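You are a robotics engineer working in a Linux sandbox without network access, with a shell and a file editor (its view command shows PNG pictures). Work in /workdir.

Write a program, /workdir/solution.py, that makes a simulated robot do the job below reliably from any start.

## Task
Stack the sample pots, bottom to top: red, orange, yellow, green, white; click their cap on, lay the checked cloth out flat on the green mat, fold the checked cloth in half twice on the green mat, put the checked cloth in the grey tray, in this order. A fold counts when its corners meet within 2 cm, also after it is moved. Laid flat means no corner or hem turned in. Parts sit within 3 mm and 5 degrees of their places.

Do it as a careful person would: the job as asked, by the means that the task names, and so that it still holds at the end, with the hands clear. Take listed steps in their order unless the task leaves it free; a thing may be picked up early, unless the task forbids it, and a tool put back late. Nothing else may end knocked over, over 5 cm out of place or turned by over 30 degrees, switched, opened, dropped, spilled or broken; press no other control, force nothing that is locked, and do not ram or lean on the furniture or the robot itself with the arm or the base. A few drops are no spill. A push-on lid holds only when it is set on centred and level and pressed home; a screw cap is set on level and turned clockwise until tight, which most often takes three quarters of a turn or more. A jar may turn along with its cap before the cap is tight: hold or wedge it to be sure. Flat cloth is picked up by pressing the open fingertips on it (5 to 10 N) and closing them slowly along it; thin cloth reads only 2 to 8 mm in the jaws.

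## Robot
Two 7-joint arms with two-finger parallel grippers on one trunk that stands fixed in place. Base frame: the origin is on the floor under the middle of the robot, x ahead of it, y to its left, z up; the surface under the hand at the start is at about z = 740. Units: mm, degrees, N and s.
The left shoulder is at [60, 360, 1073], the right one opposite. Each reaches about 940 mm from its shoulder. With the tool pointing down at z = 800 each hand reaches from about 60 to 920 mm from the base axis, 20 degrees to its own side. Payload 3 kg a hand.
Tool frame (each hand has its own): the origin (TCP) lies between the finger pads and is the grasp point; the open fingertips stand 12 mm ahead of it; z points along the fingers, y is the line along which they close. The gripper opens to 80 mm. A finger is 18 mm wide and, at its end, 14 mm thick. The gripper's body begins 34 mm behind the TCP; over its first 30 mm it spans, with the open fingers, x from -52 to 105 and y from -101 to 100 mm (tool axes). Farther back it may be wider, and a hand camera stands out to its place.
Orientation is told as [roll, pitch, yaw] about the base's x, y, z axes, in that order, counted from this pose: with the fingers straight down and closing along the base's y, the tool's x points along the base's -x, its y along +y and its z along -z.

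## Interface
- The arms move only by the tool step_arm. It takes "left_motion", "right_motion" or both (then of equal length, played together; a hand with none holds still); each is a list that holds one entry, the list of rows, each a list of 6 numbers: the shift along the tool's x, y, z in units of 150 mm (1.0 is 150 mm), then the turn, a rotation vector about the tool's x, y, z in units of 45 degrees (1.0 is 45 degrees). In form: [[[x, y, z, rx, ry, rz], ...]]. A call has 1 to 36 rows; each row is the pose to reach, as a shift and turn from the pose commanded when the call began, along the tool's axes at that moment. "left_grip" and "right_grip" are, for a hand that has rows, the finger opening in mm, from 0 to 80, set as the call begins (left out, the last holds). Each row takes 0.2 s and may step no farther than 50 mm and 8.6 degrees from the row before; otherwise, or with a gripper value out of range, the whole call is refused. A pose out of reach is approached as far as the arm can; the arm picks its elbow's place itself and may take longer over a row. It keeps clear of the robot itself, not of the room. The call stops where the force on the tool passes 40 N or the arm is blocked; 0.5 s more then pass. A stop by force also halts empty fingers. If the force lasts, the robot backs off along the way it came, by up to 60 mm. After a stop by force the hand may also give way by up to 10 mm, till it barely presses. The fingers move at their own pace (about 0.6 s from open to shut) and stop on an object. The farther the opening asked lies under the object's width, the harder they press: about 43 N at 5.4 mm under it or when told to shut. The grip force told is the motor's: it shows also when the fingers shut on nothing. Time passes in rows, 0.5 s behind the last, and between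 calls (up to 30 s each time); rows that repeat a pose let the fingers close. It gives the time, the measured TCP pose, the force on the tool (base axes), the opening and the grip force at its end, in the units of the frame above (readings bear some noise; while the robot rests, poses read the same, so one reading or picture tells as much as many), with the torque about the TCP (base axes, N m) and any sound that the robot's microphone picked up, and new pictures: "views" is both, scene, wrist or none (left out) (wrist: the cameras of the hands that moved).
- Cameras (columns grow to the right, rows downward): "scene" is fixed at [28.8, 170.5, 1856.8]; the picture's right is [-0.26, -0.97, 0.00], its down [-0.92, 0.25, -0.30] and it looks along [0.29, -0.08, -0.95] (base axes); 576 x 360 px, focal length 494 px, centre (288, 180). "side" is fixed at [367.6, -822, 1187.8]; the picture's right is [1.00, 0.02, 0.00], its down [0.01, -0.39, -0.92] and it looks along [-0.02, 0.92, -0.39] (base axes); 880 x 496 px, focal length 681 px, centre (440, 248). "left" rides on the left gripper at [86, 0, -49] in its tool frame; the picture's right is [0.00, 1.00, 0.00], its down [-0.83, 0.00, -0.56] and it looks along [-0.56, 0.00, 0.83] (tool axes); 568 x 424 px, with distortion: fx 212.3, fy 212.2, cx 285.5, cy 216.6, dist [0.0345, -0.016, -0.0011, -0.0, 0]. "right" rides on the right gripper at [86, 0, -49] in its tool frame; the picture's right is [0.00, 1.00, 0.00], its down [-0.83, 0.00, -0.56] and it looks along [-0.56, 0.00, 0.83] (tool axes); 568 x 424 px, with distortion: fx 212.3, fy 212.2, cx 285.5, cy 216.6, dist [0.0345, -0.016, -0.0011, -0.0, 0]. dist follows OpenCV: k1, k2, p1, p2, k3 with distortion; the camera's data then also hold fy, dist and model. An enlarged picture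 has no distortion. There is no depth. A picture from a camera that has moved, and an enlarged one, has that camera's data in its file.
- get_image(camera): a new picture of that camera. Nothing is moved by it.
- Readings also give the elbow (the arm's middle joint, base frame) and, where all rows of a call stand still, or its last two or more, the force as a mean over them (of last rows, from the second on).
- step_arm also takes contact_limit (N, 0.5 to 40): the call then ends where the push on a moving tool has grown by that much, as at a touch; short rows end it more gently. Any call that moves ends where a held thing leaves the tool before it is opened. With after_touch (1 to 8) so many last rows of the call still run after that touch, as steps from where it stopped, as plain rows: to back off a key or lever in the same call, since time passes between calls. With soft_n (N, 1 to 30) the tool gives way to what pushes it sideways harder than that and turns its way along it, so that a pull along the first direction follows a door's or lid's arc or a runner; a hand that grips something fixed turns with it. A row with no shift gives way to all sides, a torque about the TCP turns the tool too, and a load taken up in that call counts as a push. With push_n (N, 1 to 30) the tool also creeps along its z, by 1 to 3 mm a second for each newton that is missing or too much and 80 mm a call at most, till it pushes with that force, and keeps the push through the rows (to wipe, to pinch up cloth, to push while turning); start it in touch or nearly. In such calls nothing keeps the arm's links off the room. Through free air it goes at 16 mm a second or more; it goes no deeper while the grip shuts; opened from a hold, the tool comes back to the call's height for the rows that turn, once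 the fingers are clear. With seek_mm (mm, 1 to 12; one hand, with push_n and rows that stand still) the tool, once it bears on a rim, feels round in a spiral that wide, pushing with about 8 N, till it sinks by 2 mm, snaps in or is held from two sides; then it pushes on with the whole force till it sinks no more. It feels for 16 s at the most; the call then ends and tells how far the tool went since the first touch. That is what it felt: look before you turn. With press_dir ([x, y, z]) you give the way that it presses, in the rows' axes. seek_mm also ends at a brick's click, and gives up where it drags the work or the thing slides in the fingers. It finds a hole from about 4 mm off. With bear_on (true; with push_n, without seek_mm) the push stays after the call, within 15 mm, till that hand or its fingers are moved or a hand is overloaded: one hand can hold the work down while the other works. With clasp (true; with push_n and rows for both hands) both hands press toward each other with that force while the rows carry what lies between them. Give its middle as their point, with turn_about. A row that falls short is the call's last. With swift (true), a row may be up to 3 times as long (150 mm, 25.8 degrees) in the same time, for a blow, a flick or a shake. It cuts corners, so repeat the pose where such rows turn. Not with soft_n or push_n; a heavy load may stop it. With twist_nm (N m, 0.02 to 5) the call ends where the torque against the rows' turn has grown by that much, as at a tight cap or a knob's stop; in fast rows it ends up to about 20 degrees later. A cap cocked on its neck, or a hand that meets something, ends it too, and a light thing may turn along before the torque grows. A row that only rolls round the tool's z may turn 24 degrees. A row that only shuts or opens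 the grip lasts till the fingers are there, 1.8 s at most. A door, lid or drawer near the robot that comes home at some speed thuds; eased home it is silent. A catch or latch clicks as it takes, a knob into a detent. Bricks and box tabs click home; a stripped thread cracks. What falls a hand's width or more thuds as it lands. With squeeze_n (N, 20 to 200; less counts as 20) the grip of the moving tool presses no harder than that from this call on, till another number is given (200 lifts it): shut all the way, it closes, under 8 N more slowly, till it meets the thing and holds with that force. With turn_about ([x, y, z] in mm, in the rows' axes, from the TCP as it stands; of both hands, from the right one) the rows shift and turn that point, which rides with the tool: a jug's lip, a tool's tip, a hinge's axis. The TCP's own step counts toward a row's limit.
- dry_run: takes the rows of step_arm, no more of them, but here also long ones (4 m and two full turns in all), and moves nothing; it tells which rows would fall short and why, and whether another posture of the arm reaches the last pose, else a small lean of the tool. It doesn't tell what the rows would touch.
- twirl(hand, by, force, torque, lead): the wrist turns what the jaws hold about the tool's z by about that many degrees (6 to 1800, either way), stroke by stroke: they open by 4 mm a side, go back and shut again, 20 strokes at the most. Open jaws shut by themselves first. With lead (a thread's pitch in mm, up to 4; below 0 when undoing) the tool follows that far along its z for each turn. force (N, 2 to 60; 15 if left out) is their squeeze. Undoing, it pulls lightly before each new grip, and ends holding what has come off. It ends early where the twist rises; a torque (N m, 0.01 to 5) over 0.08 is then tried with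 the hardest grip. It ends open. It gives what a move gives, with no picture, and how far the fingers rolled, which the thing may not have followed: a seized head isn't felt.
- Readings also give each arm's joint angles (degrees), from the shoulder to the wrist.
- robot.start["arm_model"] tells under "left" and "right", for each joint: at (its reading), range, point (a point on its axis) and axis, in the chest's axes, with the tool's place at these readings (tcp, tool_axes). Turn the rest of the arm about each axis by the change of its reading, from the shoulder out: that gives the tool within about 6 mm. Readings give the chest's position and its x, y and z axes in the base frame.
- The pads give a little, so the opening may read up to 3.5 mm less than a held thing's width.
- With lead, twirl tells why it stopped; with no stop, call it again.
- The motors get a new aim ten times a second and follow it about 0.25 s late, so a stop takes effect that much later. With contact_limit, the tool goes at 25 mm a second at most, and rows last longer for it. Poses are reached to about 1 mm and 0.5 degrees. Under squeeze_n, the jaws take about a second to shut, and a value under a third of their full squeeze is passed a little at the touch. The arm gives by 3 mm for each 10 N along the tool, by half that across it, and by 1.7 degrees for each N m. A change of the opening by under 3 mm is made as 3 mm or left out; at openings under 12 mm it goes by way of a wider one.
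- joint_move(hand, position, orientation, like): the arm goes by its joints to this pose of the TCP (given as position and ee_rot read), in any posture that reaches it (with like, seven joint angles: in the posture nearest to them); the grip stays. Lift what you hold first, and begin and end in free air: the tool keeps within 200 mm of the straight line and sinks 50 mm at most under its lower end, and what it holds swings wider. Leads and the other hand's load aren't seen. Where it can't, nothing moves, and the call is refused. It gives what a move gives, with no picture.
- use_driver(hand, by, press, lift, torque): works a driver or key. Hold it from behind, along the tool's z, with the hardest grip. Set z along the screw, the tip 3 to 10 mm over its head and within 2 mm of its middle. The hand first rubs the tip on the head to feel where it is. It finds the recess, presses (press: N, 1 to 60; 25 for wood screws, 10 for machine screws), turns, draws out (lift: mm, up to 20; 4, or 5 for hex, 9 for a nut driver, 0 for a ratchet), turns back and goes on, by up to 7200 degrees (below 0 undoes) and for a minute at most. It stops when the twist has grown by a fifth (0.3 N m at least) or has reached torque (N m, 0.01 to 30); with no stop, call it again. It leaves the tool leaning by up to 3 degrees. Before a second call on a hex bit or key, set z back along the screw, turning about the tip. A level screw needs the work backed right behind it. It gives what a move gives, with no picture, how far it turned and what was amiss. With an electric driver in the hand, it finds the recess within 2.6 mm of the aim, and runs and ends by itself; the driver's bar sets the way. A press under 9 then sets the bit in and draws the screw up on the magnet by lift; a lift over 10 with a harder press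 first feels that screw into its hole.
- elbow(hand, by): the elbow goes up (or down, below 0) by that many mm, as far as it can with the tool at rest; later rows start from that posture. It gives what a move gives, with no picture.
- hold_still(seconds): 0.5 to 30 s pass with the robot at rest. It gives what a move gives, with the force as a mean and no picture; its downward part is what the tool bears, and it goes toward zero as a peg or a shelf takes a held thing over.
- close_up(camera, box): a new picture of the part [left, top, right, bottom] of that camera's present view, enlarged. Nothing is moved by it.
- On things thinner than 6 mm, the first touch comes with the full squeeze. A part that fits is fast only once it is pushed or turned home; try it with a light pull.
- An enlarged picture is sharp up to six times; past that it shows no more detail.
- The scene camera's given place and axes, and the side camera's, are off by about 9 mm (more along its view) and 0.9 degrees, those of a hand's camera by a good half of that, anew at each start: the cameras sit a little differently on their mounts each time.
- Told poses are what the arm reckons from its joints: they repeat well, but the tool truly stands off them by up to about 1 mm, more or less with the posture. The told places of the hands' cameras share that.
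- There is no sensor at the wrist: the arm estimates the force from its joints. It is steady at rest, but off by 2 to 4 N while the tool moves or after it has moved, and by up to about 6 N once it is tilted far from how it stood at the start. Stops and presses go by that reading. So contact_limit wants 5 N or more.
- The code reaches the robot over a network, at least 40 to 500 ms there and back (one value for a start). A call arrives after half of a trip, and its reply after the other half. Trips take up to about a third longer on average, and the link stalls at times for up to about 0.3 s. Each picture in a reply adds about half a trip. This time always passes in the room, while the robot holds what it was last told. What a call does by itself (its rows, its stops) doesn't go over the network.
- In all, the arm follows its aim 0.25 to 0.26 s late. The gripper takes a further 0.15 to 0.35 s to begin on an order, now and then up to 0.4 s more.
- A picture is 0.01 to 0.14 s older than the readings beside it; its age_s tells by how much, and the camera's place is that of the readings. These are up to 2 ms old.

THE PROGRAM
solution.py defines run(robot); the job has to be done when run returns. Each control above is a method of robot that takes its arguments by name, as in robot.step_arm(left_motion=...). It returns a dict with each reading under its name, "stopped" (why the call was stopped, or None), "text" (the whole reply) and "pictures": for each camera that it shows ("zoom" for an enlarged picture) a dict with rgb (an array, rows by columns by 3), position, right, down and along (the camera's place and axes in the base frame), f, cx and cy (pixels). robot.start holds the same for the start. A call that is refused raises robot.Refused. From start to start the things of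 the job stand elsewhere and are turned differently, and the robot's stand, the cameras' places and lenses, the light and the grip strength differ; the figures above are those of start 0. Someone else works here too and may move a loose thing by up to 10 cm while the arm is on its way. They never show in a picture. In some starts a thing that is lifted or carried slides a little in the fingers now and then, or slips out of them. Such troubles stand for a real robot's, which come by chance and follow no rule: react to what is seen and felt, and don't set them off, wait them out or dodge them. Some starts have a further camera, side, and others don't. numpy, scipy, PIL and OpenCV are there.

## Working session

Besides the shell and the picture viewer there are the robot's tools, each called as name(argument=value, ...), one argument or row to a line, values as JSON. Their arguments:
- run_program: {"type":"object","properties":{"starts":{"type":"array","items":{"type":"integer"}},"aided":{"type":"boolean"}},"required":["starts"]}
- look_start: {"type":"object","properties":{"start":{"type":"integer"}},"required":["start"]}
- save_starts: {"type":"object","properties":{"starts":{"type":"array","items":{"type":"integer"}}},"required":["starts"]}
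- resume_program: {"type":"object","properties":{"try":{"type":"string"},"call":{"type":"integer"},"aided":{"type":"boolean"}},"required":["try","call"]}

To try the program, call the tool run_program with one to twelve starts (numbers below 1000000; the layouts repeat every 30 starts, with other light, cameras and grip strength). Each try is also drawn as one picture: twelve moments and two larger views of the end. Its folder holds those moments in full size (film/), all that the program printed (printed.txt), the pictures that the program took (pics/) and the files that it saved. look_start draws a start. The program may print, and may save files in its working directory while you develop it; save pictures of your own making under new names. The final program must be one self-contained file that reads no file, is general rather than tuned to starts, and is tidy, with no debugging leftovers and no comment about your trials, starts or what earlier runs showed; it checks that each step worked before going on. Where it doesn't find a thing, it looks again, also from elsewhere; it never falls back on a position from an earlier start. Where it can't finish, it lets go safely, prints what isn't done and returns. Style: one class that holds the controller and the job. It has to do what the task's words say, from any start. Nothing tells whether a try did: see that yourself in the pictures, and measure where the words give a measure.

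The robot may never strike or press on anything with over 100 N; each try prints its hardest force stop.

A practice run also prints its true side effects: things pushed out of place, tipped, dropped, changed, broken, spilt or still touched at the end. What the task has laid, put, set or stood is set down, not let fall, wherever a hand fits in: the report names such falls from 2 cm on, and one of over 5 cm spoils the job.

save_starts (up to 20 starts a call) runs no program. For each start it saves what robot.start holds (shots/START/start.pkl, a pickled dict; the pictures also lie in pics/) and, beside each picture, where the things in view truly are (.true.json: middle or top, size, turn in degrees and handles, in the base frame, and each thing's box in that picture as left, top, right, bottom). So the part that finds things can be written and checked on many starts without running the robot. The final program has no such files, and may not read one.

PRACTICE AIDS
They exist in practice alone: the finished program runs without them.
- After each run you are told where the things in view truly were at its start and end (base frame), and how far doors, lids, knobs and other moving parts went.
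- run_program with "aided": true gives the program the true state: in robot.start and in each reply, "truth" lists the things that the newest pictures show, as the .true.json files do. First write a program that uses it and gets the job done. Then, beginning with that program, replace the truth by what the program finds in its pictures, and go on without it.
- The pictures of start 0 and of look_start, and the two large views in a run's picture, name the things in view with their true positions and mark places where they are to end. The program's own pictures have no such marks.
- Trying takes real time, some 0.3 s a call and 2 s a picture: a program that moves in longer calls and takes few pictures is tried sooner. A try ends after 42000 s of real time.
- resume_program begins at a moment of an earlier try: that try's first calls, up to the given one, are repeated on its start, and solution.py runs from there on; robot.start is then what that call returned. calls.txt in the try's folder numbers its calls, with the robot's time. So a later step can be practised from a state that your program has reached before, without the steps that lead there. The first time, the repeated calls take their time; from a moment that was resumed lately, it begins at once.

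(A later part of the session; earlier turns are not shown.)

```bash
cd /workdir && cat src/c_pots.py src/d_cloth.py src/e_core.py
```

```text
# Pots and cap

def looks_of(picture, top):
    """How red and how blue the rim round a top is, and 1 if its middle is black, else 0."""
    round_it = np.array([heading(angle) for angle in range(0, 360, 6)])
    middle, rim, beside = np.log(colours_at(picture, top + np.array([12, 24.3, 34])[:, None, None] * round_it)[0] + 6.0)
    red, _, blue = np.median(rim - rim[:, [1]], axis=0)
    return np.array([red, blue, np.median(middle.max(1)) < np.percentile(beside[:, 1], 70) - 0.15])


def find_rims(picture, middle, reach):
    """The round tops of a pot's size on the level of the middle, the clearest first."""
    grid = level_grid(middle, np.add(reach, POT_RADIUS + 4))
    rgb, seen = colours_at(picture, grid)
    offset = np.arange(-30, 31)[None, :] + 1j * np.arange(-30, 31)[:, None]
    ring = np.exp(2j * np.angle(offset) - (np.abs(offset) - POT_RADIUS) ** 2)
    match = match_edges(edge_field(rgb, 0.8, 0.03) * seen, ring)
    peaks = (match > 0.62) & (match == ndimage.maximum_filter(match, 61))
    return list(grid[peaks][np.argsort(-match[peaks])])


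def find_parts(picture, middle, reach):
    """The top and the looks of each pot, and of the cap, that stands on the level of the middle."""
    for height in (POT_HEIGHT, CAP_HEIGHT):
        for top in find_rims(picture, middle + height * Z, reach):
            looks = looks_of(picture, top)
            if looks[2] == (height == CAP_HEIGHT):
                yield top, looks


def name_parts(parts, names):
    """Gives these names to the parts whose looks suit them best when all are taken together."""
    if not parts:
        return {}
    misfit = np.array([[np.linalg.norm(looks - PARTS[name]) for _, looks in parts] for name in names])
    return {names[row]: parts[col][0] for row, col in zip(*optimize.linear_sum_assignment(np.minimum(misfit, 0.5) ** 2))
            if misfit[row, col] < 0.5}


def fit_rim(picture, name, top, reach):
    """The shift of a top, within this reach, at which the visible edges of its rim fit the picture best."""
    out = np.array([heading(angle) for angle in range(0, 360, 8)])
    facing = (out @ (picture["position"] - top) > POT_RADIUS)[:, None]
    if name == "cap":
        points = POT_RADIUS * out - np.where(facing, 11, 3) * Z
    else:
        points = np.r_[POT_RADIUS * out - 8 * facing * Z, 22.5 * out - 6 * ~facing * Z]
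    points = top + np.stack([points, points + 0.01 * np.cross(Z, points)])
    field = edge_field(picture["rgb"], 1.2, 0.02)
    scale = picture["f"] / np.linalg.norm(picture["position"] - top)
    best, spans = np.zeros(3), np.array(reach, float)
    for _ in range(6):
        smooth = ndimage.gaussian_filter(field, max(1.0, scale * spans[0] / 8))
        steps = np.meshgrid(*(np.linspace(-span, span, 7) if span else [0] for span in spans))
        tries = best + np.stack(steps, -1).reshape(-1, 3)
        pixels = project(picture, points[:, None] + tries[:, None])[0]
        found = ndimage.map_coordinates(smooth, [pixels[0, ..., 1], pixels[0, ..., 0]], order=1)
        clearness = -(found * np.exp(-2j * np.angle((pixels[1] - pixels[0]) @ [1, 1j]))).real.mean(1)
        best, spans = tries[clearness.argmax()], spans / 2
    return best


# The cloth, as the points of the table that it covers, one to the square mm

def cloth_coloured(rgb):
    red, blue = tints(rgb)
    return (red > -0.06) & (blue > -0.6)


def find_cloth(picture, mat):
    """The largest patch of cloth colour that has red checks all over, or None."""
    grid = level_grid(mat + 2 * Z, (330, 400))
    rgb, seen = colours_at(picture, grid)
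    coloured = cloth_coloured(rgb) & seen
    checked = cv2.dilate((coloured & (tints(rgb)[0] > 0.6)).astype(np.uint8), disc(30))
    patches = ndimage.label(cv2.morphologyEx(checked * coloured, cv2.MORPH_OPEN, disc(2)))[0]
    sizes = np.bincount(patches.ravel(), minlength=2)[1:]
    return grid[ndimage.binary_fill_holes(patches == 1 + sizes.argmax())] if sizes.max() > 8000 else None


def dyed_part(picture, cloth):
    """The cloth without its white checks, which can't be told from a grey ground."""
    grid = level_grid(np.round(cloth.mean(0)), (260, 260))
    red = tints(colours_at(picture, grid)[0], 1.5)[0]
    within = cKDTree(cloth).query(grid, distance_upper_bound=1)[0] < 1
    dyed = within & (red > np.percentile(red[within], [25, 65]).mean())
    return grid[cv2.morphologyEx(dyed.astype(np.uint8), cv2.MORPH_OPEN, disc(4)) > 0]


def tip_of(cloth, direction):
    """The tip of the cloth that points farthest in this direction, and the way from it into the cloth."""
    tip = cloth[np.argmax(cloth @ direction)]
    return tip, unit(cloth[np.linalg.norm(cloth - tip, axis=1) < 40].mean(0) - tip)


def clean_corners(picture, cloth):
    """The cloth's tips as (point, inward, score); a corner that lies open, with checks square to its hems, scores 1."""
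    steps = np.arange(3, 59, 2.0)
    along, across = np.meshgrid(steps, steps)
    waves = [wave(2 * np.pi * way.ravel() / CHECK_PERIOD) for way in (along, across) for wave in (np.sin, np.cos)]
    checks = np.linalg.qr(np.transpose(waves - np.mean(waves, axis=1, keepdims=True)))[0]
    found = []
    for direction in range(0, 360, 15):
        tip, inward = tip_of(cloth, heading(direction))
        quarters = np.sum(np.linalg.norm(cloth - tip, axis=1) < 50) / (np.pi / 4 * 50 ** 2)
        for angle in bearing(inward) + np.arange(-8, 9, 4):
            square = tip + along[..., None] * heading(angle - 45) + across[..., None] * heading(angle + 45)
            red = tints(colours_at(picture, square)[0])[0].ravel()
            fit = np.sum((red @ checks) ** 2) / (red.var() * len(red) + 1e-6)
            found.append((tip, heading(angle), fit - 0.5 * abs(quarters - 1.08)))
    found.sort(key=lambda corner: -corner[2])
    return [corner for index, corner in enumerate(found)
            if all(np.linalg.norm(corner[0] - other[0]) > 30 for other in found[:index])]


def hem_line(cloth, outward):
    """The straight line along the cloth's outermost stretches on this side, as a normal and its product with them."""
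    along = np.cross(Z, outward)
    slots = np.round(cloth @ along / 10).astype(int)
    labels = np.unique(slots)
    labels = labels[len(labels) // 10:len(labels) - len(labels) // 10]
    places, reaches = 10.0 * labels, ndimage.maximum(cloth @ outward, slots - slots.min(), labels - slots.min())
    weights = np.ones(len(places))
    for _ in range(6):
        slope, offset = np.polyfit(places, reaches, 1, w=weights)
        weights = 1 / (1 + np.maximum(slope * places + offset - reaches, 0))
    return (outward - slope * along)[:2], offset


def corners_of(cloth):
    """Where the sides of cloth that lies about square to the table meet, by the signs of x and y from its middle."""
    angle = nearest_turn(cv2.minAreaRect(cloth[:, :2].astype(np.float32))[2], 0, 90)
    ends = {x: hem_line(cloth, x * heading(angle)) for x in (1, -1)}
    sides = {y: hem_line(cloth, y * heading(angle + 90)) for y in (1, -1)}
    return {(x, y): at(np.linalg.lstsq(*zip(ends[x], sides[y]), rcond=None)[0], TABLE) for x in ends for y in sides}


def lie_of(cloth):
    """The middle of the cloth's outline, and its turn."""
    corners = corners_of(cloth)
    return np.mean([*corners.values()], axis=0), bearing(sum(y * corner for (_, y), corner in corners.items())) - 90


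def sides_of(cloth):
    """The lengths of the far and the left side, and those of the near and the right side."""
    corners = corners_of(cloth)
    return np.array([[apart(corners[s, 1], corners[s, -1]), apart(corners[1, s], corners[-1, s])] for s in (1, -1)])


def measures(cloth, least, most, filled=0.955):
    """Whether the cloth fills an outline that lies across the table and has sides within these limits."""
    sides = sides_of(cloth)
    return ((least < sides) & (sides < most)).all() and len(cloth) > filled * sides.mean(0).prod()


def dents_of(cloth):
    """Where a corner or hem falls short of the cloth's straight outline, as (depth, point, outward), deepest first."""
    corners = corners_of(cloth)
    rim = [(corner, unit(x * X + y * Y)) for (x, y), corner in corners.items()]
    for sign in (1, -1):
        rim += [(point, sign * X) for point in np.linspace(corners[sign, -1], corners[sign, 1], 28)[2:-2]]
        rim += [(point, sign * Y) for point in np.linspace(corners[-1, sign], corners[1, sign], 24)[2:-2]]
    depths = cKDTree(cloth[:, :2]).query([point[:2] for point, _ in rim])[0]
    dents = []
    for index in np.argsort(-depths):
        if all(apart(rim[index][0], point) > 45 for _, point, _ in dents):
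            dents.append((depths[index], *rim[index]))
    return dents


def lies_flat(cloth):
    return measures(cloth, *FOLDED[0]) and len(cloth) > 0.975 * LONG * SHORT and dents_of(cloth)[0][0] < 11.5


def hem_corners(middle, outward, length=LONG):
    """The (point, outward) corners of a hem that runs across the table, for both hands."""
    along = np.cross(Z, outward) * np.sign(outward[0])
    return {hand: (middle + SIDE[hand] * length / 2 * along, unit(outward + SIDE[hand] * along)) for hand in HANDS}


def far_tips(cloth):
    """The (point, inward) far corners of cloth that lies about square to the table, for both hands."""
    ways = {hand: heading(lie_of(cloth)[1] + 45 * SIDE[hand]) for hand in HANDS}
    return {hand: (cloth[cloth @ way > (cloth @ way).max() - 5].mean(0), -way) for hand, way in ways.items()}


def far_long_hem(corners):
    """The (point, inward) corners of a long hem that lies open on the cloth's far side, for both hands, or None."""
    for left, right in permutations([corner for corner in corners if corner[2] > 0.45], 2):
        hem = left[0] - right[0]
        square = bearing(hem) + 90
        skews = nearest_turn(np.array([bearing(left[1]) - 45, bearing(right[1]) + 45]) - square, 0, 360)
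        if SHORT + 20 < np.linalg.norm(hem) < LONG + 15 and abs(square - 180) < 25 and np.abs(skews).max() < 32:
            return {"left": left[:2], "right": right[:2]}
    return None


class Job:
    """The controller of both arms and the job that it does."""

    def __init__(self, robot):
        self.robot = robot
        self.state = robot.start
        self.aim = {hand: self.pose(hand) for hand in HANDS}
        self.mount = {hand: np.zeros(6) for hand in HANDS}
        self.mat = self.tray = None
        self.heard = ""
        self.stack = []
        self.corners = []
        self.misses = []
        self.flings = self.lays = self.smoothings = self.thin_pinches = self.folds = 0

    # Moving

    def pose(self, hand):
        roll, pitch, yaw = self.state[hand + "_ee_rot"]
        return np.array(self.state[hand + "_position"], float), tool(yaw, pitch, roll)

    def place(self, hand):
        return self.pose(hand)[0]

    def opening(self, hand):
        return self.state[hand + "_opening"]

    def rows_through(self, ways, step):
        """Evenly spaced poses that take each hand through its waypoints, all hands in step."""
        rows = {hand: [self.aim[hand]] for hand in ways}
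        for goals in zip(*ways.values()):
            legs = {hand: (*rows[hand][-1], point - rows[hand][-1][0], turn_between(rows[hand][-1][1], axes))
                    for hand, (point, axes) in zip(ways, goals)}
            count = max(max(np.linalg.norm(shift) / step, np.linalg.norm(spin) / (24 if step == SWIFT else 8))
                        for _, _, shift, spin in legs.values())
            shares = np.linspace(0, 1, max(1, int(np.ceil(count))) + 1)[1:]
            for hand, (point, axes, shift, spin) in legs.items():
                rows[hand] += [(point + share * shift, axes @ turn(share * spin)) for share in shares]
        return {hand: poses[1:] for hand, poses in rows.items()}

    def move(self, ways, step=40.0, grip=None, rest=0, pressing=False, **options):
        """Takes hands to a (point, axes) pose or through a list of them; returns why it stopped early, or None."""
        ways = {hand: way if isinstance(way, list) else [way] for hand, way in ways.items()}
        rows = self.rows_through({hand: way + way[-1:] * rest for hand, way in ways.items()}, step)
        if grip is not None:
            options.update({hand + "_grip": float(grip) for hand in ways})
        for first in range(0, len(next(iter(rows.values()))), 36):
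            for hand in ways:
                origin, frame = self.aim[hand]
                part = rows[hand][first:first + 36]
                options[hand + "_motion"] = [[[*map(float, (point - origin) @ frame / 150),
                                               *map(float, turn_between(frame, axes) / 45)] for point, axes in part]]
                self.aim[hand] = part[-1]
            self.state = self.robot.step_arm(swift=step == SWIFT, **options)
            self.heard += self.state["text"].partition("heard")[2]
            for hand in ways:
                (point, axes), (aimed_point, aimed_axes) = self.pose(hand), self.aim[hand]
                astray = np.linalg.norm(point - aimed_point) > 2 or np.linalg.norm(turn_between(axes, aimed_axes)) > 1
                if self.state["stopped"] or (astray and not pressing):
                    self.aim[hand] = point, axes
            if self.state["stopped"]:
                break
        return self.state["stopped"]

    def travel(self, ways, **options):
        """A move that nothing should stop."""
        stopped = self.move(ways, **options)
        if stopped:
            raise Setback(stopped)

    def shifted(self, hand, shift):
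        return self.aim[hand][0] + shift, self.aim[hand][1]

    def raised(self, hand, height):
        """The pose to which a hand rises; close to its shoulder it has to lean out to do so."""
        point, axes = self.shifted(hand, Z * max(0.0, height - self.aim[hand][0][2]))
        cramped = np.clip(325 - apart(point - WRIST * axes[:, 2], SHOULDER[hand]), 0, 80)
        return point, pointed(axes, unit(at(SHOULDER[hand] - point, 0)), np.degrees(cramped / WRIST))

    def set_grip(self, hands, opening, **options):
        return self.move({hand: self.aim[hand] for hand in hands}, grip=opening, **options)

    def untwist(self, hand):
        """Brings the elbow back up if the arm has swung it aside to reach a place near its shoulder."""
        if abs(self.state[hand + "_joint angles"][2]) > 45:
            like = [bearing(self.place(hand) - SHOULDER[hand]), 0, 0, 120, 0, 60, 0]
            try:
                self.state = self.robot.joint_move(hand=hand, position=self.state[hand + "_position"],
                                                   orientation=self.state[hand + "_ee_rot"], like=[*map(float, like)])
            except self.robot.Refused:
                return
            self.aim[hand] = self.pose(hand)

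    # Looking

    def picture(self, hand, box=None):
        reply = self.robot.close_up(camera=hand, box=box) if box else self.robot.get_image(camera=hand)
        return remounted(next(iter(reply["pictures"].values())), self.mount[hand])

    def get_bearings(self):
        """Finds the mat and calibrates both hand cameras on its grid."""
        aside = at((500, -330), 1080), tool()
        for y in (300, 450, 150):
            self.travel({"left": (at((580, y), 1130), tool(0, 24)), "right": aside}, grip=80)
            overview = self.picture("left")
            self.mat = find_mat(overview)
            if self.mat is not None:
                break
        else:
            raise GiveUp("the green mat was not found")
        stations = {"left": [(120, 0, 260, tool(0, 30)), (80, 60, 160, tool(70)), (80, 0, 160, tool()),
                             (80, -30, 160, tool(-90))],
                    "right": [(-20, -220, 240, tool(40, 25)), (-50, -200, 160, tool(120)),
                              (-20, -200, 160, tool(-30))]}
        for shift in (0 * X, 30 * X + 20 * Z):
            views = []
            for hand, poses in stations.items():
                for *offset, axes in poses:
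                    self.travel({hand: (self.mat + offset + shift, axes)})
                    views.append((hand, self.picture(hand)))
                self.park(hand)
            mounts, misfit = fit_mounts(views, self.mat)
            if misfit < 0.8:
                self.mount = mounts
                refined = find_mat(remounted(overview, mounts["left"]))
                self.mat = self.mat if refined is None else refined
                return
        raise GiveUp("the hand cameras could not be calibrated")

    def berth(self, hand):
        return self.mat + ([0, 250, 310] if hand == "left" else [-20, -480, 310]), tool()

    def park(self, *hands):
        for hand in hands:
            self.travel({hand: [self.raised(hand, 880), self.berth(hand)]})
            self.untwist(hand)
```

```bash
cd /workdir && cat src/f_pots.py src/g_spread.py
```

```text
    # The pots

    def survey(self, *offsets):
        """Brings the right hand's camera over one place after the other, given from the mat, and yields them."""
        for offset in offsets:
            middle = self.mat + at(offset, 0)
            self.travel({"right": [self.raised("right", 990), (middle + [60, -20, 300], tool(0, 28))]}, grip=80)
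            self.untwist("right")
            yield middle

    def locate_tray(self):
        for middle in self.survey((100, -420), (30, -380), (130, -330)):
            self.tray = find_tray(self.picture("right"), middle)
            if self.tray:
                return
        raise GiveUp("the grey tray was not found")

    def locate_parts(self, names):
        """The tops of the parts that are still loose; the first of the names has to be among them."""
        parts = []
        for middle in self.survey((-80, -400), (100, -440), (-100, -200), (-160, -470), (240, -470)):
            for top, looks in find_parts(self.picture("right", [130, 20, 440, 250]), middle, (200, 260)):
                known = [other for other, _ in parts] + self.stack[:1]
                if all(np.linalg.norm((top - other)[:2]) > 45 for other in known):
                    parts.append((top + TRAY_FLOOR * Z * (outside(top, *self.tray) < 0), looks))
            tops = name_parts(parts, names)
            if len(tops) == len(names):
                return tops
        raise Setback("not all loose pots were found")

    def room_round(self, points, tops):
        """How far these points are from the tray's rim and from the pots with these tops."""
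        return min([np.abs(outside(points, *self.tray) + 3).min() - 3]
                   + [np.linalg.norm((points - top)[..., :2], axis=-1).min() - POT_RADIUS for top in tops])

    def sight(self, name, top, axes, grip=None):
        """Measures a top from close by, always from the same place beside it so that errors cancel.

        Returns its place on the expected level, and how much higher it seems to be.
        """
        self.travel({"right": (top - 50 * axes[:, 0] + 70 * Z, axes)}, grip=grip)
        picture = self.picture("right", [175, 60, 395, 225])
        rims = find_rims(picture, top, (12, 12))
        if not rims or np.linalg.norm(rims[0] - top) > 12:
            raise Setback(f"the {name} part is not where it was")
        return (rims[0] + fit_rim(picture, name, rims[0], (3, 3, 0)), fit_rim(picture, name, rims[0], (4, 4, 8))[2])

    def holds_part(self):
        return abs(self.opening("right") - 2 * POT_RADIUS + 1) < 3

    def take_part(self, name, top, axes):
        """Grips a part by its rim and lifts it clear of the others; returns where the TCP is from its top."""
        self.travel({"right": [(top + 45 * Z, axes), (top + 18 * Z, axes)]}, step=25, grip=64, squeeze_n=50)
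        self.travel({"right": (top + (1.0 if name == "cap" else -8.0) * Z, axes)}, step=4, contact_limit=8)
        hold = self.place("right") - top
        self.set_grip(["right"], 0, rest=3)
        if not self.holds_part():
            raise Setback(f"the {name} part is not in the jaws")
        self.travel({"right": self.shifted("right", 52 * Z)}, step=15)
        return hold - (hold @ axes[:, 1]) * axes[:, 1]

    def lower_part(self, seat, axes):
        """Lowers the held part until it bears; returns how far above its seat the TCP then is."""
        self.travel({"right": [(at(seat, self.aim["right"][0][2]), axes), (seat + 18 * Z, axes)]}, step=20)
        aim = at(self.aim["right"][0] + seat - self.place("right"), seat[2])
        stopped = self.move({"right": [(aim + 12 * Z, axes), (aim - 8 * Z, axes)]}, step=1.5, contact_limit=6)
        if not stopped or not self.holds_part():
            raise Setback("the part did not come to bear")
        return self.place("right")[2] - seat[2]

    def release_part(self):
        for _ in range(3):
            if not self.set_grip(["right"], 66, rest=2):
                break
        self.move({"right": self.shifted("right", 50 * Z)}, step=20, grip=66)

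    def carry_part(self, point, axes):
        """Carries the held part level and low, and changes its height only beside the stack."""
        here = self.aim["right"][0]
        beside = max(here, point, key=lambda end: end[0]) - 110 * X
        self.travel({"right": [(at(beside, here[2]), axes), (at(beside, point[2]), axes), (point, axes)]}, step=30)

    def set_aside(self):
        """Sets a part that is still held down in the tray, and frees the hand."""
        if self.holds_part():
            floor, axes = at(self.tray[0], TABLE + TRAY_FLOOR), self.aim["right"][1]
            with suppress(Setback):
                self.travel({"right": self.shifted("right", 30 * Z)}, step=15)
                self.carry_part(floor + 80 * Z, axes)
                self.move({"right": (floor + 10 * Z, axes)}, step=2, contact_limit=6)
        self.release_part()

    def click_cap(self, top, axes):
        """Presses on the cap with the shut fingertips, here and there, until it is heard to snap in."""
        presses = [(26, top), (35, top)] + [(35, top + 10 * heading(angle)) for angle in (180, 0, 90, 270)]
        while "snap" not in self.heard and "click" not in self.heard:
            if not presses:
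                return False
            force, spot = presses.pop(0)
            self.set_grip(["right"], 0)
            self.travel({"right": (tcp_over(spot + 6 * Z, axes), axes)}, step=15)
            self.move({"right": self.shifted("right", -35 * Z)}, step=1.2, contact_limit=force)
            self.move({"right": self.shifted("right", 15 * Z)}, step=8)
        return True

    def add_part(self, names):
        """Puts the first of the loose parts on the stack, which is built behind the tray, out of the cloth's way."""
        name, stack_axes = names[0], tool(-50)
        height = CAP_HEIGHT if name == "cap" else POT_HEIGHT
        others = self.locate_parts(names)
        home = others.pop(name)
        fingers = np.array([(x, y, 0) for x in (-9, 9) for y in (-50, -33, 33, 50)])
        home_axes = max((tool(yaw) for yaw in sorted(range(-75, 91, 15), key=abs)),
                        key=lambda axes: min(10, self.room_round(home + fingers @ axes.T, others.values())))
        home = self.sight(name, home, home_axes)[0]
        if self.stack:
            goal = self.stack[-1] + (height - NESTING) * Z
        else:
            sites = [self.mat + [x, y, POT_HEIGHT] for y in (-510, -400) for x in (255, 280)]
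            goal = max(sites, key=lambda site: min(55, self.room_round(site, others.values())))
        hold = self.take_part(name, home, home_axes)
        self.carry_part(goal + 45 * Z, stack_axes)
        if self.stack:
            self.stack.append(self.sight("topmost", self.stack.pop(), stack_axes)[0])
            goal = at(self.stack[-1] + np.clip(self.stack[0] - self.stack[-1], -0.3, 0.3), goal[2])
        self.heard = ""
        if self.lower_part(goal + hold, stack_axes) > (4.5 if name == "cap" else 2.5) and self.stack:
            raise Setback(f"the {name} part did not sink into its seat")
        self.release_part()
        slack = 2.5 if name != "cap" else 6 * self.click_cap(goal, stack_axes)
        top, rise = self.sight(name, goal, stack_axes, grip=66)
        if self.stack and (np.linalg.norm(top - goal) >= slack or abs(rise) > slack + 1.5):
            self.take_part(name, top, stack_axes)
            raise Setback(f"the {name} part does not sit right")
        self.stack.append(top)

    def stack_pots(self):
        self.locate_tray()
        for _ in range(3 * len(PARTS)):
            try:
                self.add_part(list(PARTS)[len(self.stack):])
            except Setback:
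                self.set_aside()
            if len(self.stack) == len(PARTS):
                return
        raise GiveUp(f"the {list(PARTS)[len(self.stack)]} part could not be stacked")

    # Handling the cloth

    def see_cloth(self, hand, middle):
        """A close picture of the cloth round this middle, and the cloth in it or None."""
        picture = self.picture(hand)
        cloth = find_cloth(picture, middle)
        if cloth is None:
            return picture, None
        pixels = project(picture, cloth[::20])[0]
        box = np.clip([pixels.min(0) - 12, pixels.max(0) + 12], 0, picture["rgb"].shape[1::-1])
        picture = self.picture(hand, [int(edge) for edge in box.ravel()])
        return picture, find_cloth(picture, middle)

    def overview(self):
        """The cloth on the mat, or None."""
        for station in ([62, 0, 390], [120, -150, 390]):
            self.travel({"left": [self.raised("left", 880), (self.mat + station, tool(0, 24))]})
            self.untwist("left")
            picture, cloth = self.see_cloth("left", self.mat)
            if cloth is not None:
                self.corners = clean_corners(picture, cloth)
                return cloth
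        return None

    def edge_shift(self, hand, edge, inward):
        """The way from where the cloth's edge is expected to where it is seen, along the line that runs inward."""
        line = at(edge, TABLE + 3) + np.arange(30, -40, -0.5)[:, None] * inward
        rgb = colours_at(self.picture(hand), line[:, None] + np.arange(-6, 7)[:, None] * np.cross(inward, Z))[0]
        bare = cloth_coloured(rgb).mean(1) < 0.5
        if bare[0] or not bare.any():
            raise Setback("the cloth's edge is not where it was")
        return at(line[bare.argmax()] - edge, 0)

    def holds_cloth(self, hand):
        return 0.6 < self.opening(hand) < 25 and self.state[hand + "_gripper_force"] > 2

    def hover(self, poses, **options):
        """Brings hands over these poses, clear of the cloth."""
        self.travel({hand: [self.raised(hand, 850), (at(point, 850), axes)] for hand, (point, axes) in poses.items()},
                    **options)
        for hand, (point, axes) in poses.items():
            if apart(self.place(hand), point) > 6 or np.linalg.norm(turn_between(self.pose(hand)[1], axes)) > 6:
                raise Setback(f"the {hand} hand does not reach the cloth")

    def press(self, poses, depth):
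        """Lowers the fingertips on to what lies under these poses, and then that much deeper."""
        self.travel({hand: (point + 14 * Z, axes) for hand, (point, axes) in poses.items()}, step=25)
        pressed = {}
        for hand, (point, axes) in poses.items():
            self.move({hand: (point - 7 * Z, axes)}, step=1.5, contact_limit=5, pressing=True)
            pressed[hand] = at(point, self.place(hand)[2] - depth * max(1, apart(point, SHOULDER[hand]) / 570)), axes
        self.move(pressed, step=1.5, pressing=True)
        return pressed

    def gather(self, poses, width, creep=0.0):
        """Presses the open fingertips on the cloth and closes them slowly, easing off if they catch on the mat.

        The poses are (point, axes, inward); for each mm that the jaws close, the hands creep that far inward.
        """
        pressed, relief = self.press({hand: pose[:2] for hand, pose in poses.items()}, 3), 0
        for opening in (*np.arange(width - 5, 11, -5), 0):
            ways = {hand: (point + (width - max(opening, 6)) * creep * poses[hand][2] + relief * Z, axes)
                    for hand, (point, axes) in pressed.items()}
            if "limit" in (self.move(ways, grip=opening, pressing=True) or ""):
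                relief += 3
        for _ in range(3):
            if any(self.state[hand + "_gripper_force"] < 14 for hand in ways):
                self.set_grip(ways, 0, squeeze_n=20, pressing=True)

    def straddle(self, edges, hold, bite, roll):
        """Hovers over (point, inward) edges; returns the poses with one finger on the mat and one a bite inside."""
        poses = {}
        for hand, (edge, inward) in edges.items():
            axes, skew = jaws_along(hand, edge, inward, hold)
            across = turn(skew * Z) @ inward
            axes = pointed(axes, across, roll)
            inner = at(edge, TABLE) + bite * unit(inward + across)
            if outside(inner - across * (bite + GAP + 14), *self.tray) < 10:
                raise Setback("there is no room for a finger beside the tray")
            poses[hand] = tcp_over(inner - across * (bite + GAP) / 2, axes), axes, across
        self.hover({hand: pose[:2] for hand, pose in poses.items()}, grip=bite + GAP, squeeze_n=200)
        return {hand: (point + self.edge_shift(hand, *edges[hand]), *rest) for hand, (point, *rest) in poses.items()}

    def pinch(self, edges, hold, bite=BITE, roll=1.5, creep=0.5):
        """Pinches up the cloth at (point, inward) edges."""
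        for bite in bite + np.array([0, 4, 8]):
            self.gather(self.straddle(edges, hold, bite, roll), bite + GAP, creep=creep)
            edges = {hand: edge for hand, edge in edges.items() if not self.holds_cloth(hand)}
            if not edges:
                return
        raise Setback("the cloth could not be pinched up")

    def carry(self, ways, **options):
        """A move of hands that hold the cloth."""
        self.travel(ways, grip=0, **options)
        if not all(self.holds_cloth(hand) for hand in ways):
            raise Setback("the cloth slipped out of a hand")

    def let_go(self, *hands):
        self.set_grip(hands, 40)
        self.move({hand: self.raised(hand, 880) for hand in hands}, grip=40)

    def short_of(self, goals, hold, flap, height):
        """The poses from which held flaps of this length reach their (point, outward) goals."""
        axes = {hand: jaws_along(hand, *goal, hold)[0] for hand, goal in goals.items()}
        return {hand: (tcp_over(point + height * Z - flap * outward, axes[hand]), axes[hand])
                for hand, (point, outward) in goals.items()}

    def unroll(self, goals, hold, flap, height):
        """Sets the held flaps down and strokes them out to their (point, outward) goals."""
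        self.carry(self.short_of(goals, hold, flap, height), step=12)
        self.set_grip(goals, 15)
        self.move({hand: [self.shifted(hand, along * outward + rise * Z)
                          for along, rise in ((10, 0), (16, 4), (34, 4), (34, PAT - height))]
                   for hand, (_, outward) in goals.items()}, step=5, grip=15, rest=2)
        self.move({hand: self.shifted(hand, 12 * Z) for hand in goals})
        self.let_go(*goals)
        self.park("right")
        self.smoothings = 0

    def put_down(self):
        """Trails whatever a hand still holds down on to the mat, and lets go."""
        holding = [hand for hand in HANDS if self.holds_cloth(hand) and self.place(hand)[2] > TABLE + 25]
        if holding:
            for hand in HANDS:
                if hand not in holding:
                    self.let_go(hand)
                    self.move({hand: self.berth(hand)})
            axes = {hand: tool() for hand in HANDS}
            ways = self.abreast(260 if len(holding) > 1 else 180, axes, [(420, 300, 0), (520, 45, 0)])
            for _ in range(3):
                if not self.move({hand: [self.raised(hand, 950), *ways[hand]] for hand in holding}, step=30):
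                    break
            self.misses += map(self.place, holding)
        self.let_go(*HANDS)

    def smooth(self, point, outward, height):
        """Strokes a corner or hem outward with the shut fingertips, and pats down the crease that a pinch has left."""
        out = point - SHOULDER["left"]
        axes = tool(nearest_turn(bearing(outward), bearing(out), 90), np.interp(apart(out, 0 * X), [320, 420], [20, 0]))
        start, end = (tcp_over(point - reach * outward, axes) for reach in (60, 16))
        self.hover({"left": (start, axes)}, grip=0)
        self.travel({"left": (start + 16 * Z, axes)}, step=25)
        self.travel({"left": [(spot, axes) for spot in (start + height * Z, end + height * Z, end + PAT * Z)]}, step=6, rest=2)
        self.travel({"left": self.raised("left", 850)})

    def drag(self, cloth, goal):
        """Draws the cloth over the mat under the fingertips until it lies square, with its middle at the goal."""
        middle, angle = lie_of(cloth)
        spin = turn(-angle * Z)
        way = unit(goal - middle)
        axes = spin.T @ tool(0, 8)
        poses = {"left": (tcp_over(middle + 0.2 * sides_of(cloth).min() * way, axes), axes)}
        self.hover(poses, grip=70)
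        point = self.press(poses, 0.7)["left"][0]
        self.travel({"left": (goal + spin @ (point - middle), spin @ axes)}, step=10, pressing=True)

    # Spreading the cloth

    @property
    def lane(self):
        """The y of the line along the mat that suits the reach of both arms and leaves room beside the tray."""
        return np.clip(270, max(self.mat[1] - 62, self.tray[0][1] + TRAY[1] / 2 + LONG / 2 + 52), self.mat[1] + 50)

    @property
    def far_hem(self):
        """The farthest x on the mat at which the right hand still takes the cloth's corner with ease."""
        return np.interp(self.lane, [270, 350], [696, 650])

    def best_corner(self, hand, holder=None):
        """The best of the corners last seen, if possible the one at a long hem's length from the hand that holds on."""
        def rated(corner):
            point, inward, score = corner
            axes, skew = jaws_along(hand, point, inward, CASTING)
            wrist, reach = point - WRIST * axes[:, 2], apart(point, SHOULDER[hand])
            excesses = [0, 310 - reach, (420 - reach) / 7, apart(wrist, SHOULDER[hand]) - 770, abs(skew) / 3,
                        outside(point, self.mat + 30 * X, 0, MAT + [100, -20])]
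            if holder:
                excesses.append(240 - apart(point, self.place(holder)))
            if holder == "left":
                arm = self.place("left") - SHOULDER["left"]
                excesses.append(170 + (wrist - SHOULDER["left"]) @ unit(np.cross(Z, arm)))
            return point, inward, score - max(excesses) / 60 - 0.3 * sum(apart(point, miss) < 40 for miss in self.misses)

        def worth(corner):
            point, inward, score = corner
            if not holder:
                return score + point @ heading(110) / 1000
            off_hem = abs(nearest_turn(bearing(self.place(holder) - point) - bearing(inward), 0, 360)) - 45
            return min(score, 0.55 + score / 10) - abs(apart(point, self.place(holder)) - LONG + 30) / 800 - abs(off_hem) / 150

        return max(map(rated, self.corners), key=worth)

    def pinch_corner(self, hand, corner):
        self.misses.append(corner[0])
        self.pinch({hand: corner[:2]}, CASTING, creep=0)
        self.misses = []

    def take_two_corners(self):
        """Casts the cloth over the mat from one corner until another lies open for the right hand."""
        self.pinch_corner("left", self.best_corner("left"))
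        tip, way, length = self.mat + [-105, -235, 0], heading(53), np.hypot(LONG, SHORT)
        for yaw, enough in ((20, 0.62), (80, 0.55), (-30, 0.45), (50, 0.0)):
            start, *swing = [(tip + length * (along * way + height * Z) + 50 * Z, tool(yaw)) for along, height in CAST]
            self.park("right")
            self.carry({"left": [self.raised("left", 900), (at(start[0], 1295), start[1]), start]}, rest=4)
            self.carry({"left": swing}, step=SWIFT, rest=1)
            self.travel({"right": (self.mat + [20, -230, 290], tool(0, 15))})
            picture, cloth = self.see_cloth("right", self.mat)
            if cloth is None:
                length = SHORT
                continue
            self.corners = clean_corners(picture, cloth)
            corner = self.best_corner("right", "left")
            if corner[2] > enough:
                return self.pinch_corner("right", corner)
            length = min(apart(cloth, self.place("left")).max() + 40, np.hypot(LONG, SHORT))
            if length < SHORT - 20:
                break
        raise Setback("no second corner came to lie open")

    def abreast(self, span, axes, stations):
        """Ways for both hands, this far apart across the mat, through (x, height, lean of the fingers) stations."""
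        return {hand: [(np.array([x, self.lane + SIDE[hand] * span / 2, TABLE + height]), pointed(axes[hand], X, lean))
                       for x, height, lean in stations] for hand in HANDS}

    def stretch(self, widest, axes):
        """Lifts the cloth that both hands hold and draws it taut; returns how far apart they then are."""
        span = np.clip(apart(*map(self.place, HANDS)), 290, min(widest, 460)) - 20
        self.carry(self.abreast(span, axes, [(540, 210, 0), (420, 440, 0)]), step=35)
        self.move(self.abreast(widest, axes, [(420, 440, 0)]), step=3, contact_limit=6)
        return apart(*map(self.place, HANDS))

    def fling(self, span, axes, hang, hem, way):
        """Flings the cloth along x in this way (1 or -1), and draws it back over the mat to near the x of the hem."""
        top = hang + 45
        start, *swing, end = [(hem + way * along, height, way * lean) for along, height, lean in (
            (100, top, 0), (190, top, 7), (280, top, 14), (370, top, 20), (280, top - 50, 15), (120, 50, 0), (45, 32, 0))]
        self.carry(self.abreast(span, axes, [start]), rest=3)
        self.carry(self.abreast(span, axes, swing), step=SWIFT, rest=1)
        self.carry(self.abreast(span, axes, [end]), step=20)

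    def fling_by_corners(self):
        """Gives the left hand a new corner, and flings the cloth open from it and the one in the right hand."""
        if self.holds_cloth("right") and self.flings < 4:
            self.pinch_corner("left", self.best_corner("left", "right"))
        else:
            self.let_go("right")
            self.park("right")
            self.take_two_corners()
            self.flings = 0
        axes = {"left": tool(90, 15), "right": pointed(tool(), Y, 15)}
        widest = np.hypot(LONG, SHORT) - 2 * BITE
        span = self.stretch(widest, axes)
        hang = np.interp(span, [SHORT - 10, SHORT + 10, LONG + 10, LONG + 50], [LONG, SHORT, SHORT, 290])
        self.fling(span - 25, axes, hang, 290, 1)
        self.misses = [self.place("left")]
        self.let_go("left")
        self.flings += 2 if LONG - 8 < span < widest - 3 else 1

    def lay_by_hem(self, corners, way=-1):
        """Takes the far corners, flings the cloth out and lays them down; flung away from the robot, it turns over."""
        self.pinch(corners, LAYING)
        hem = self.far_hem if way < 0 else 305
        axes = {"left": tool(84 - 36 * way, 15), "right": tool(90 + 40 * way)}
        span = self.stretch(LONG - 2 ** 0.5 * BITE, axes)
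        self.fling(span - 8, axes, SHORT, hem, way)
        self.unroll(hem_corners(at((hem, self.lane), TABLE), -way * X, span + 2 ** 0.5 * (BITE - 3)), LAYING, BITE - 3, 5)

    def spread(self, cloth):
        """Does the next thing that this cloth needs to come to lie flat."""
        corners, way = far_long_hem(self.corners), -1
        if measures(cloth, *SPREAD) and not self.holds_cloth("right"):
            dents = [dent for dent in dents_of(cloth)[:4] if dent[0] > 8]
            if self.smoothings < 2 and dents and dents[0][0] < 30:
                self.smoothings += 1
                for _, point, outward in dents:
                    self.smooth(point, outward, 9 - 2 * self.smoothings)
                return
            corners, way = far_tips(cloth), 1 if self.smoothings else -1
        elif corners is None or len(cloth) < 0.6 * LONG * SHORT or self.lays == 3:
            self.lays = 0
            return self.fling_by_corners()
        else:
            self.lays += 1
        self.let_go("right")
        tip = corners["right"][0]
        if outside(tip, *self.tray) < 36 or apart(tip, SHOULDER["right"]) > 795:
            self.park("right")
            self.drag(cloth, lie_of(cloth)[0] + at((self.far_hem - 15, self.lane - LONG / 2 + 10), tip[2]) - tip)
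        else:
            self.lay_by_hem(corners, way)
```

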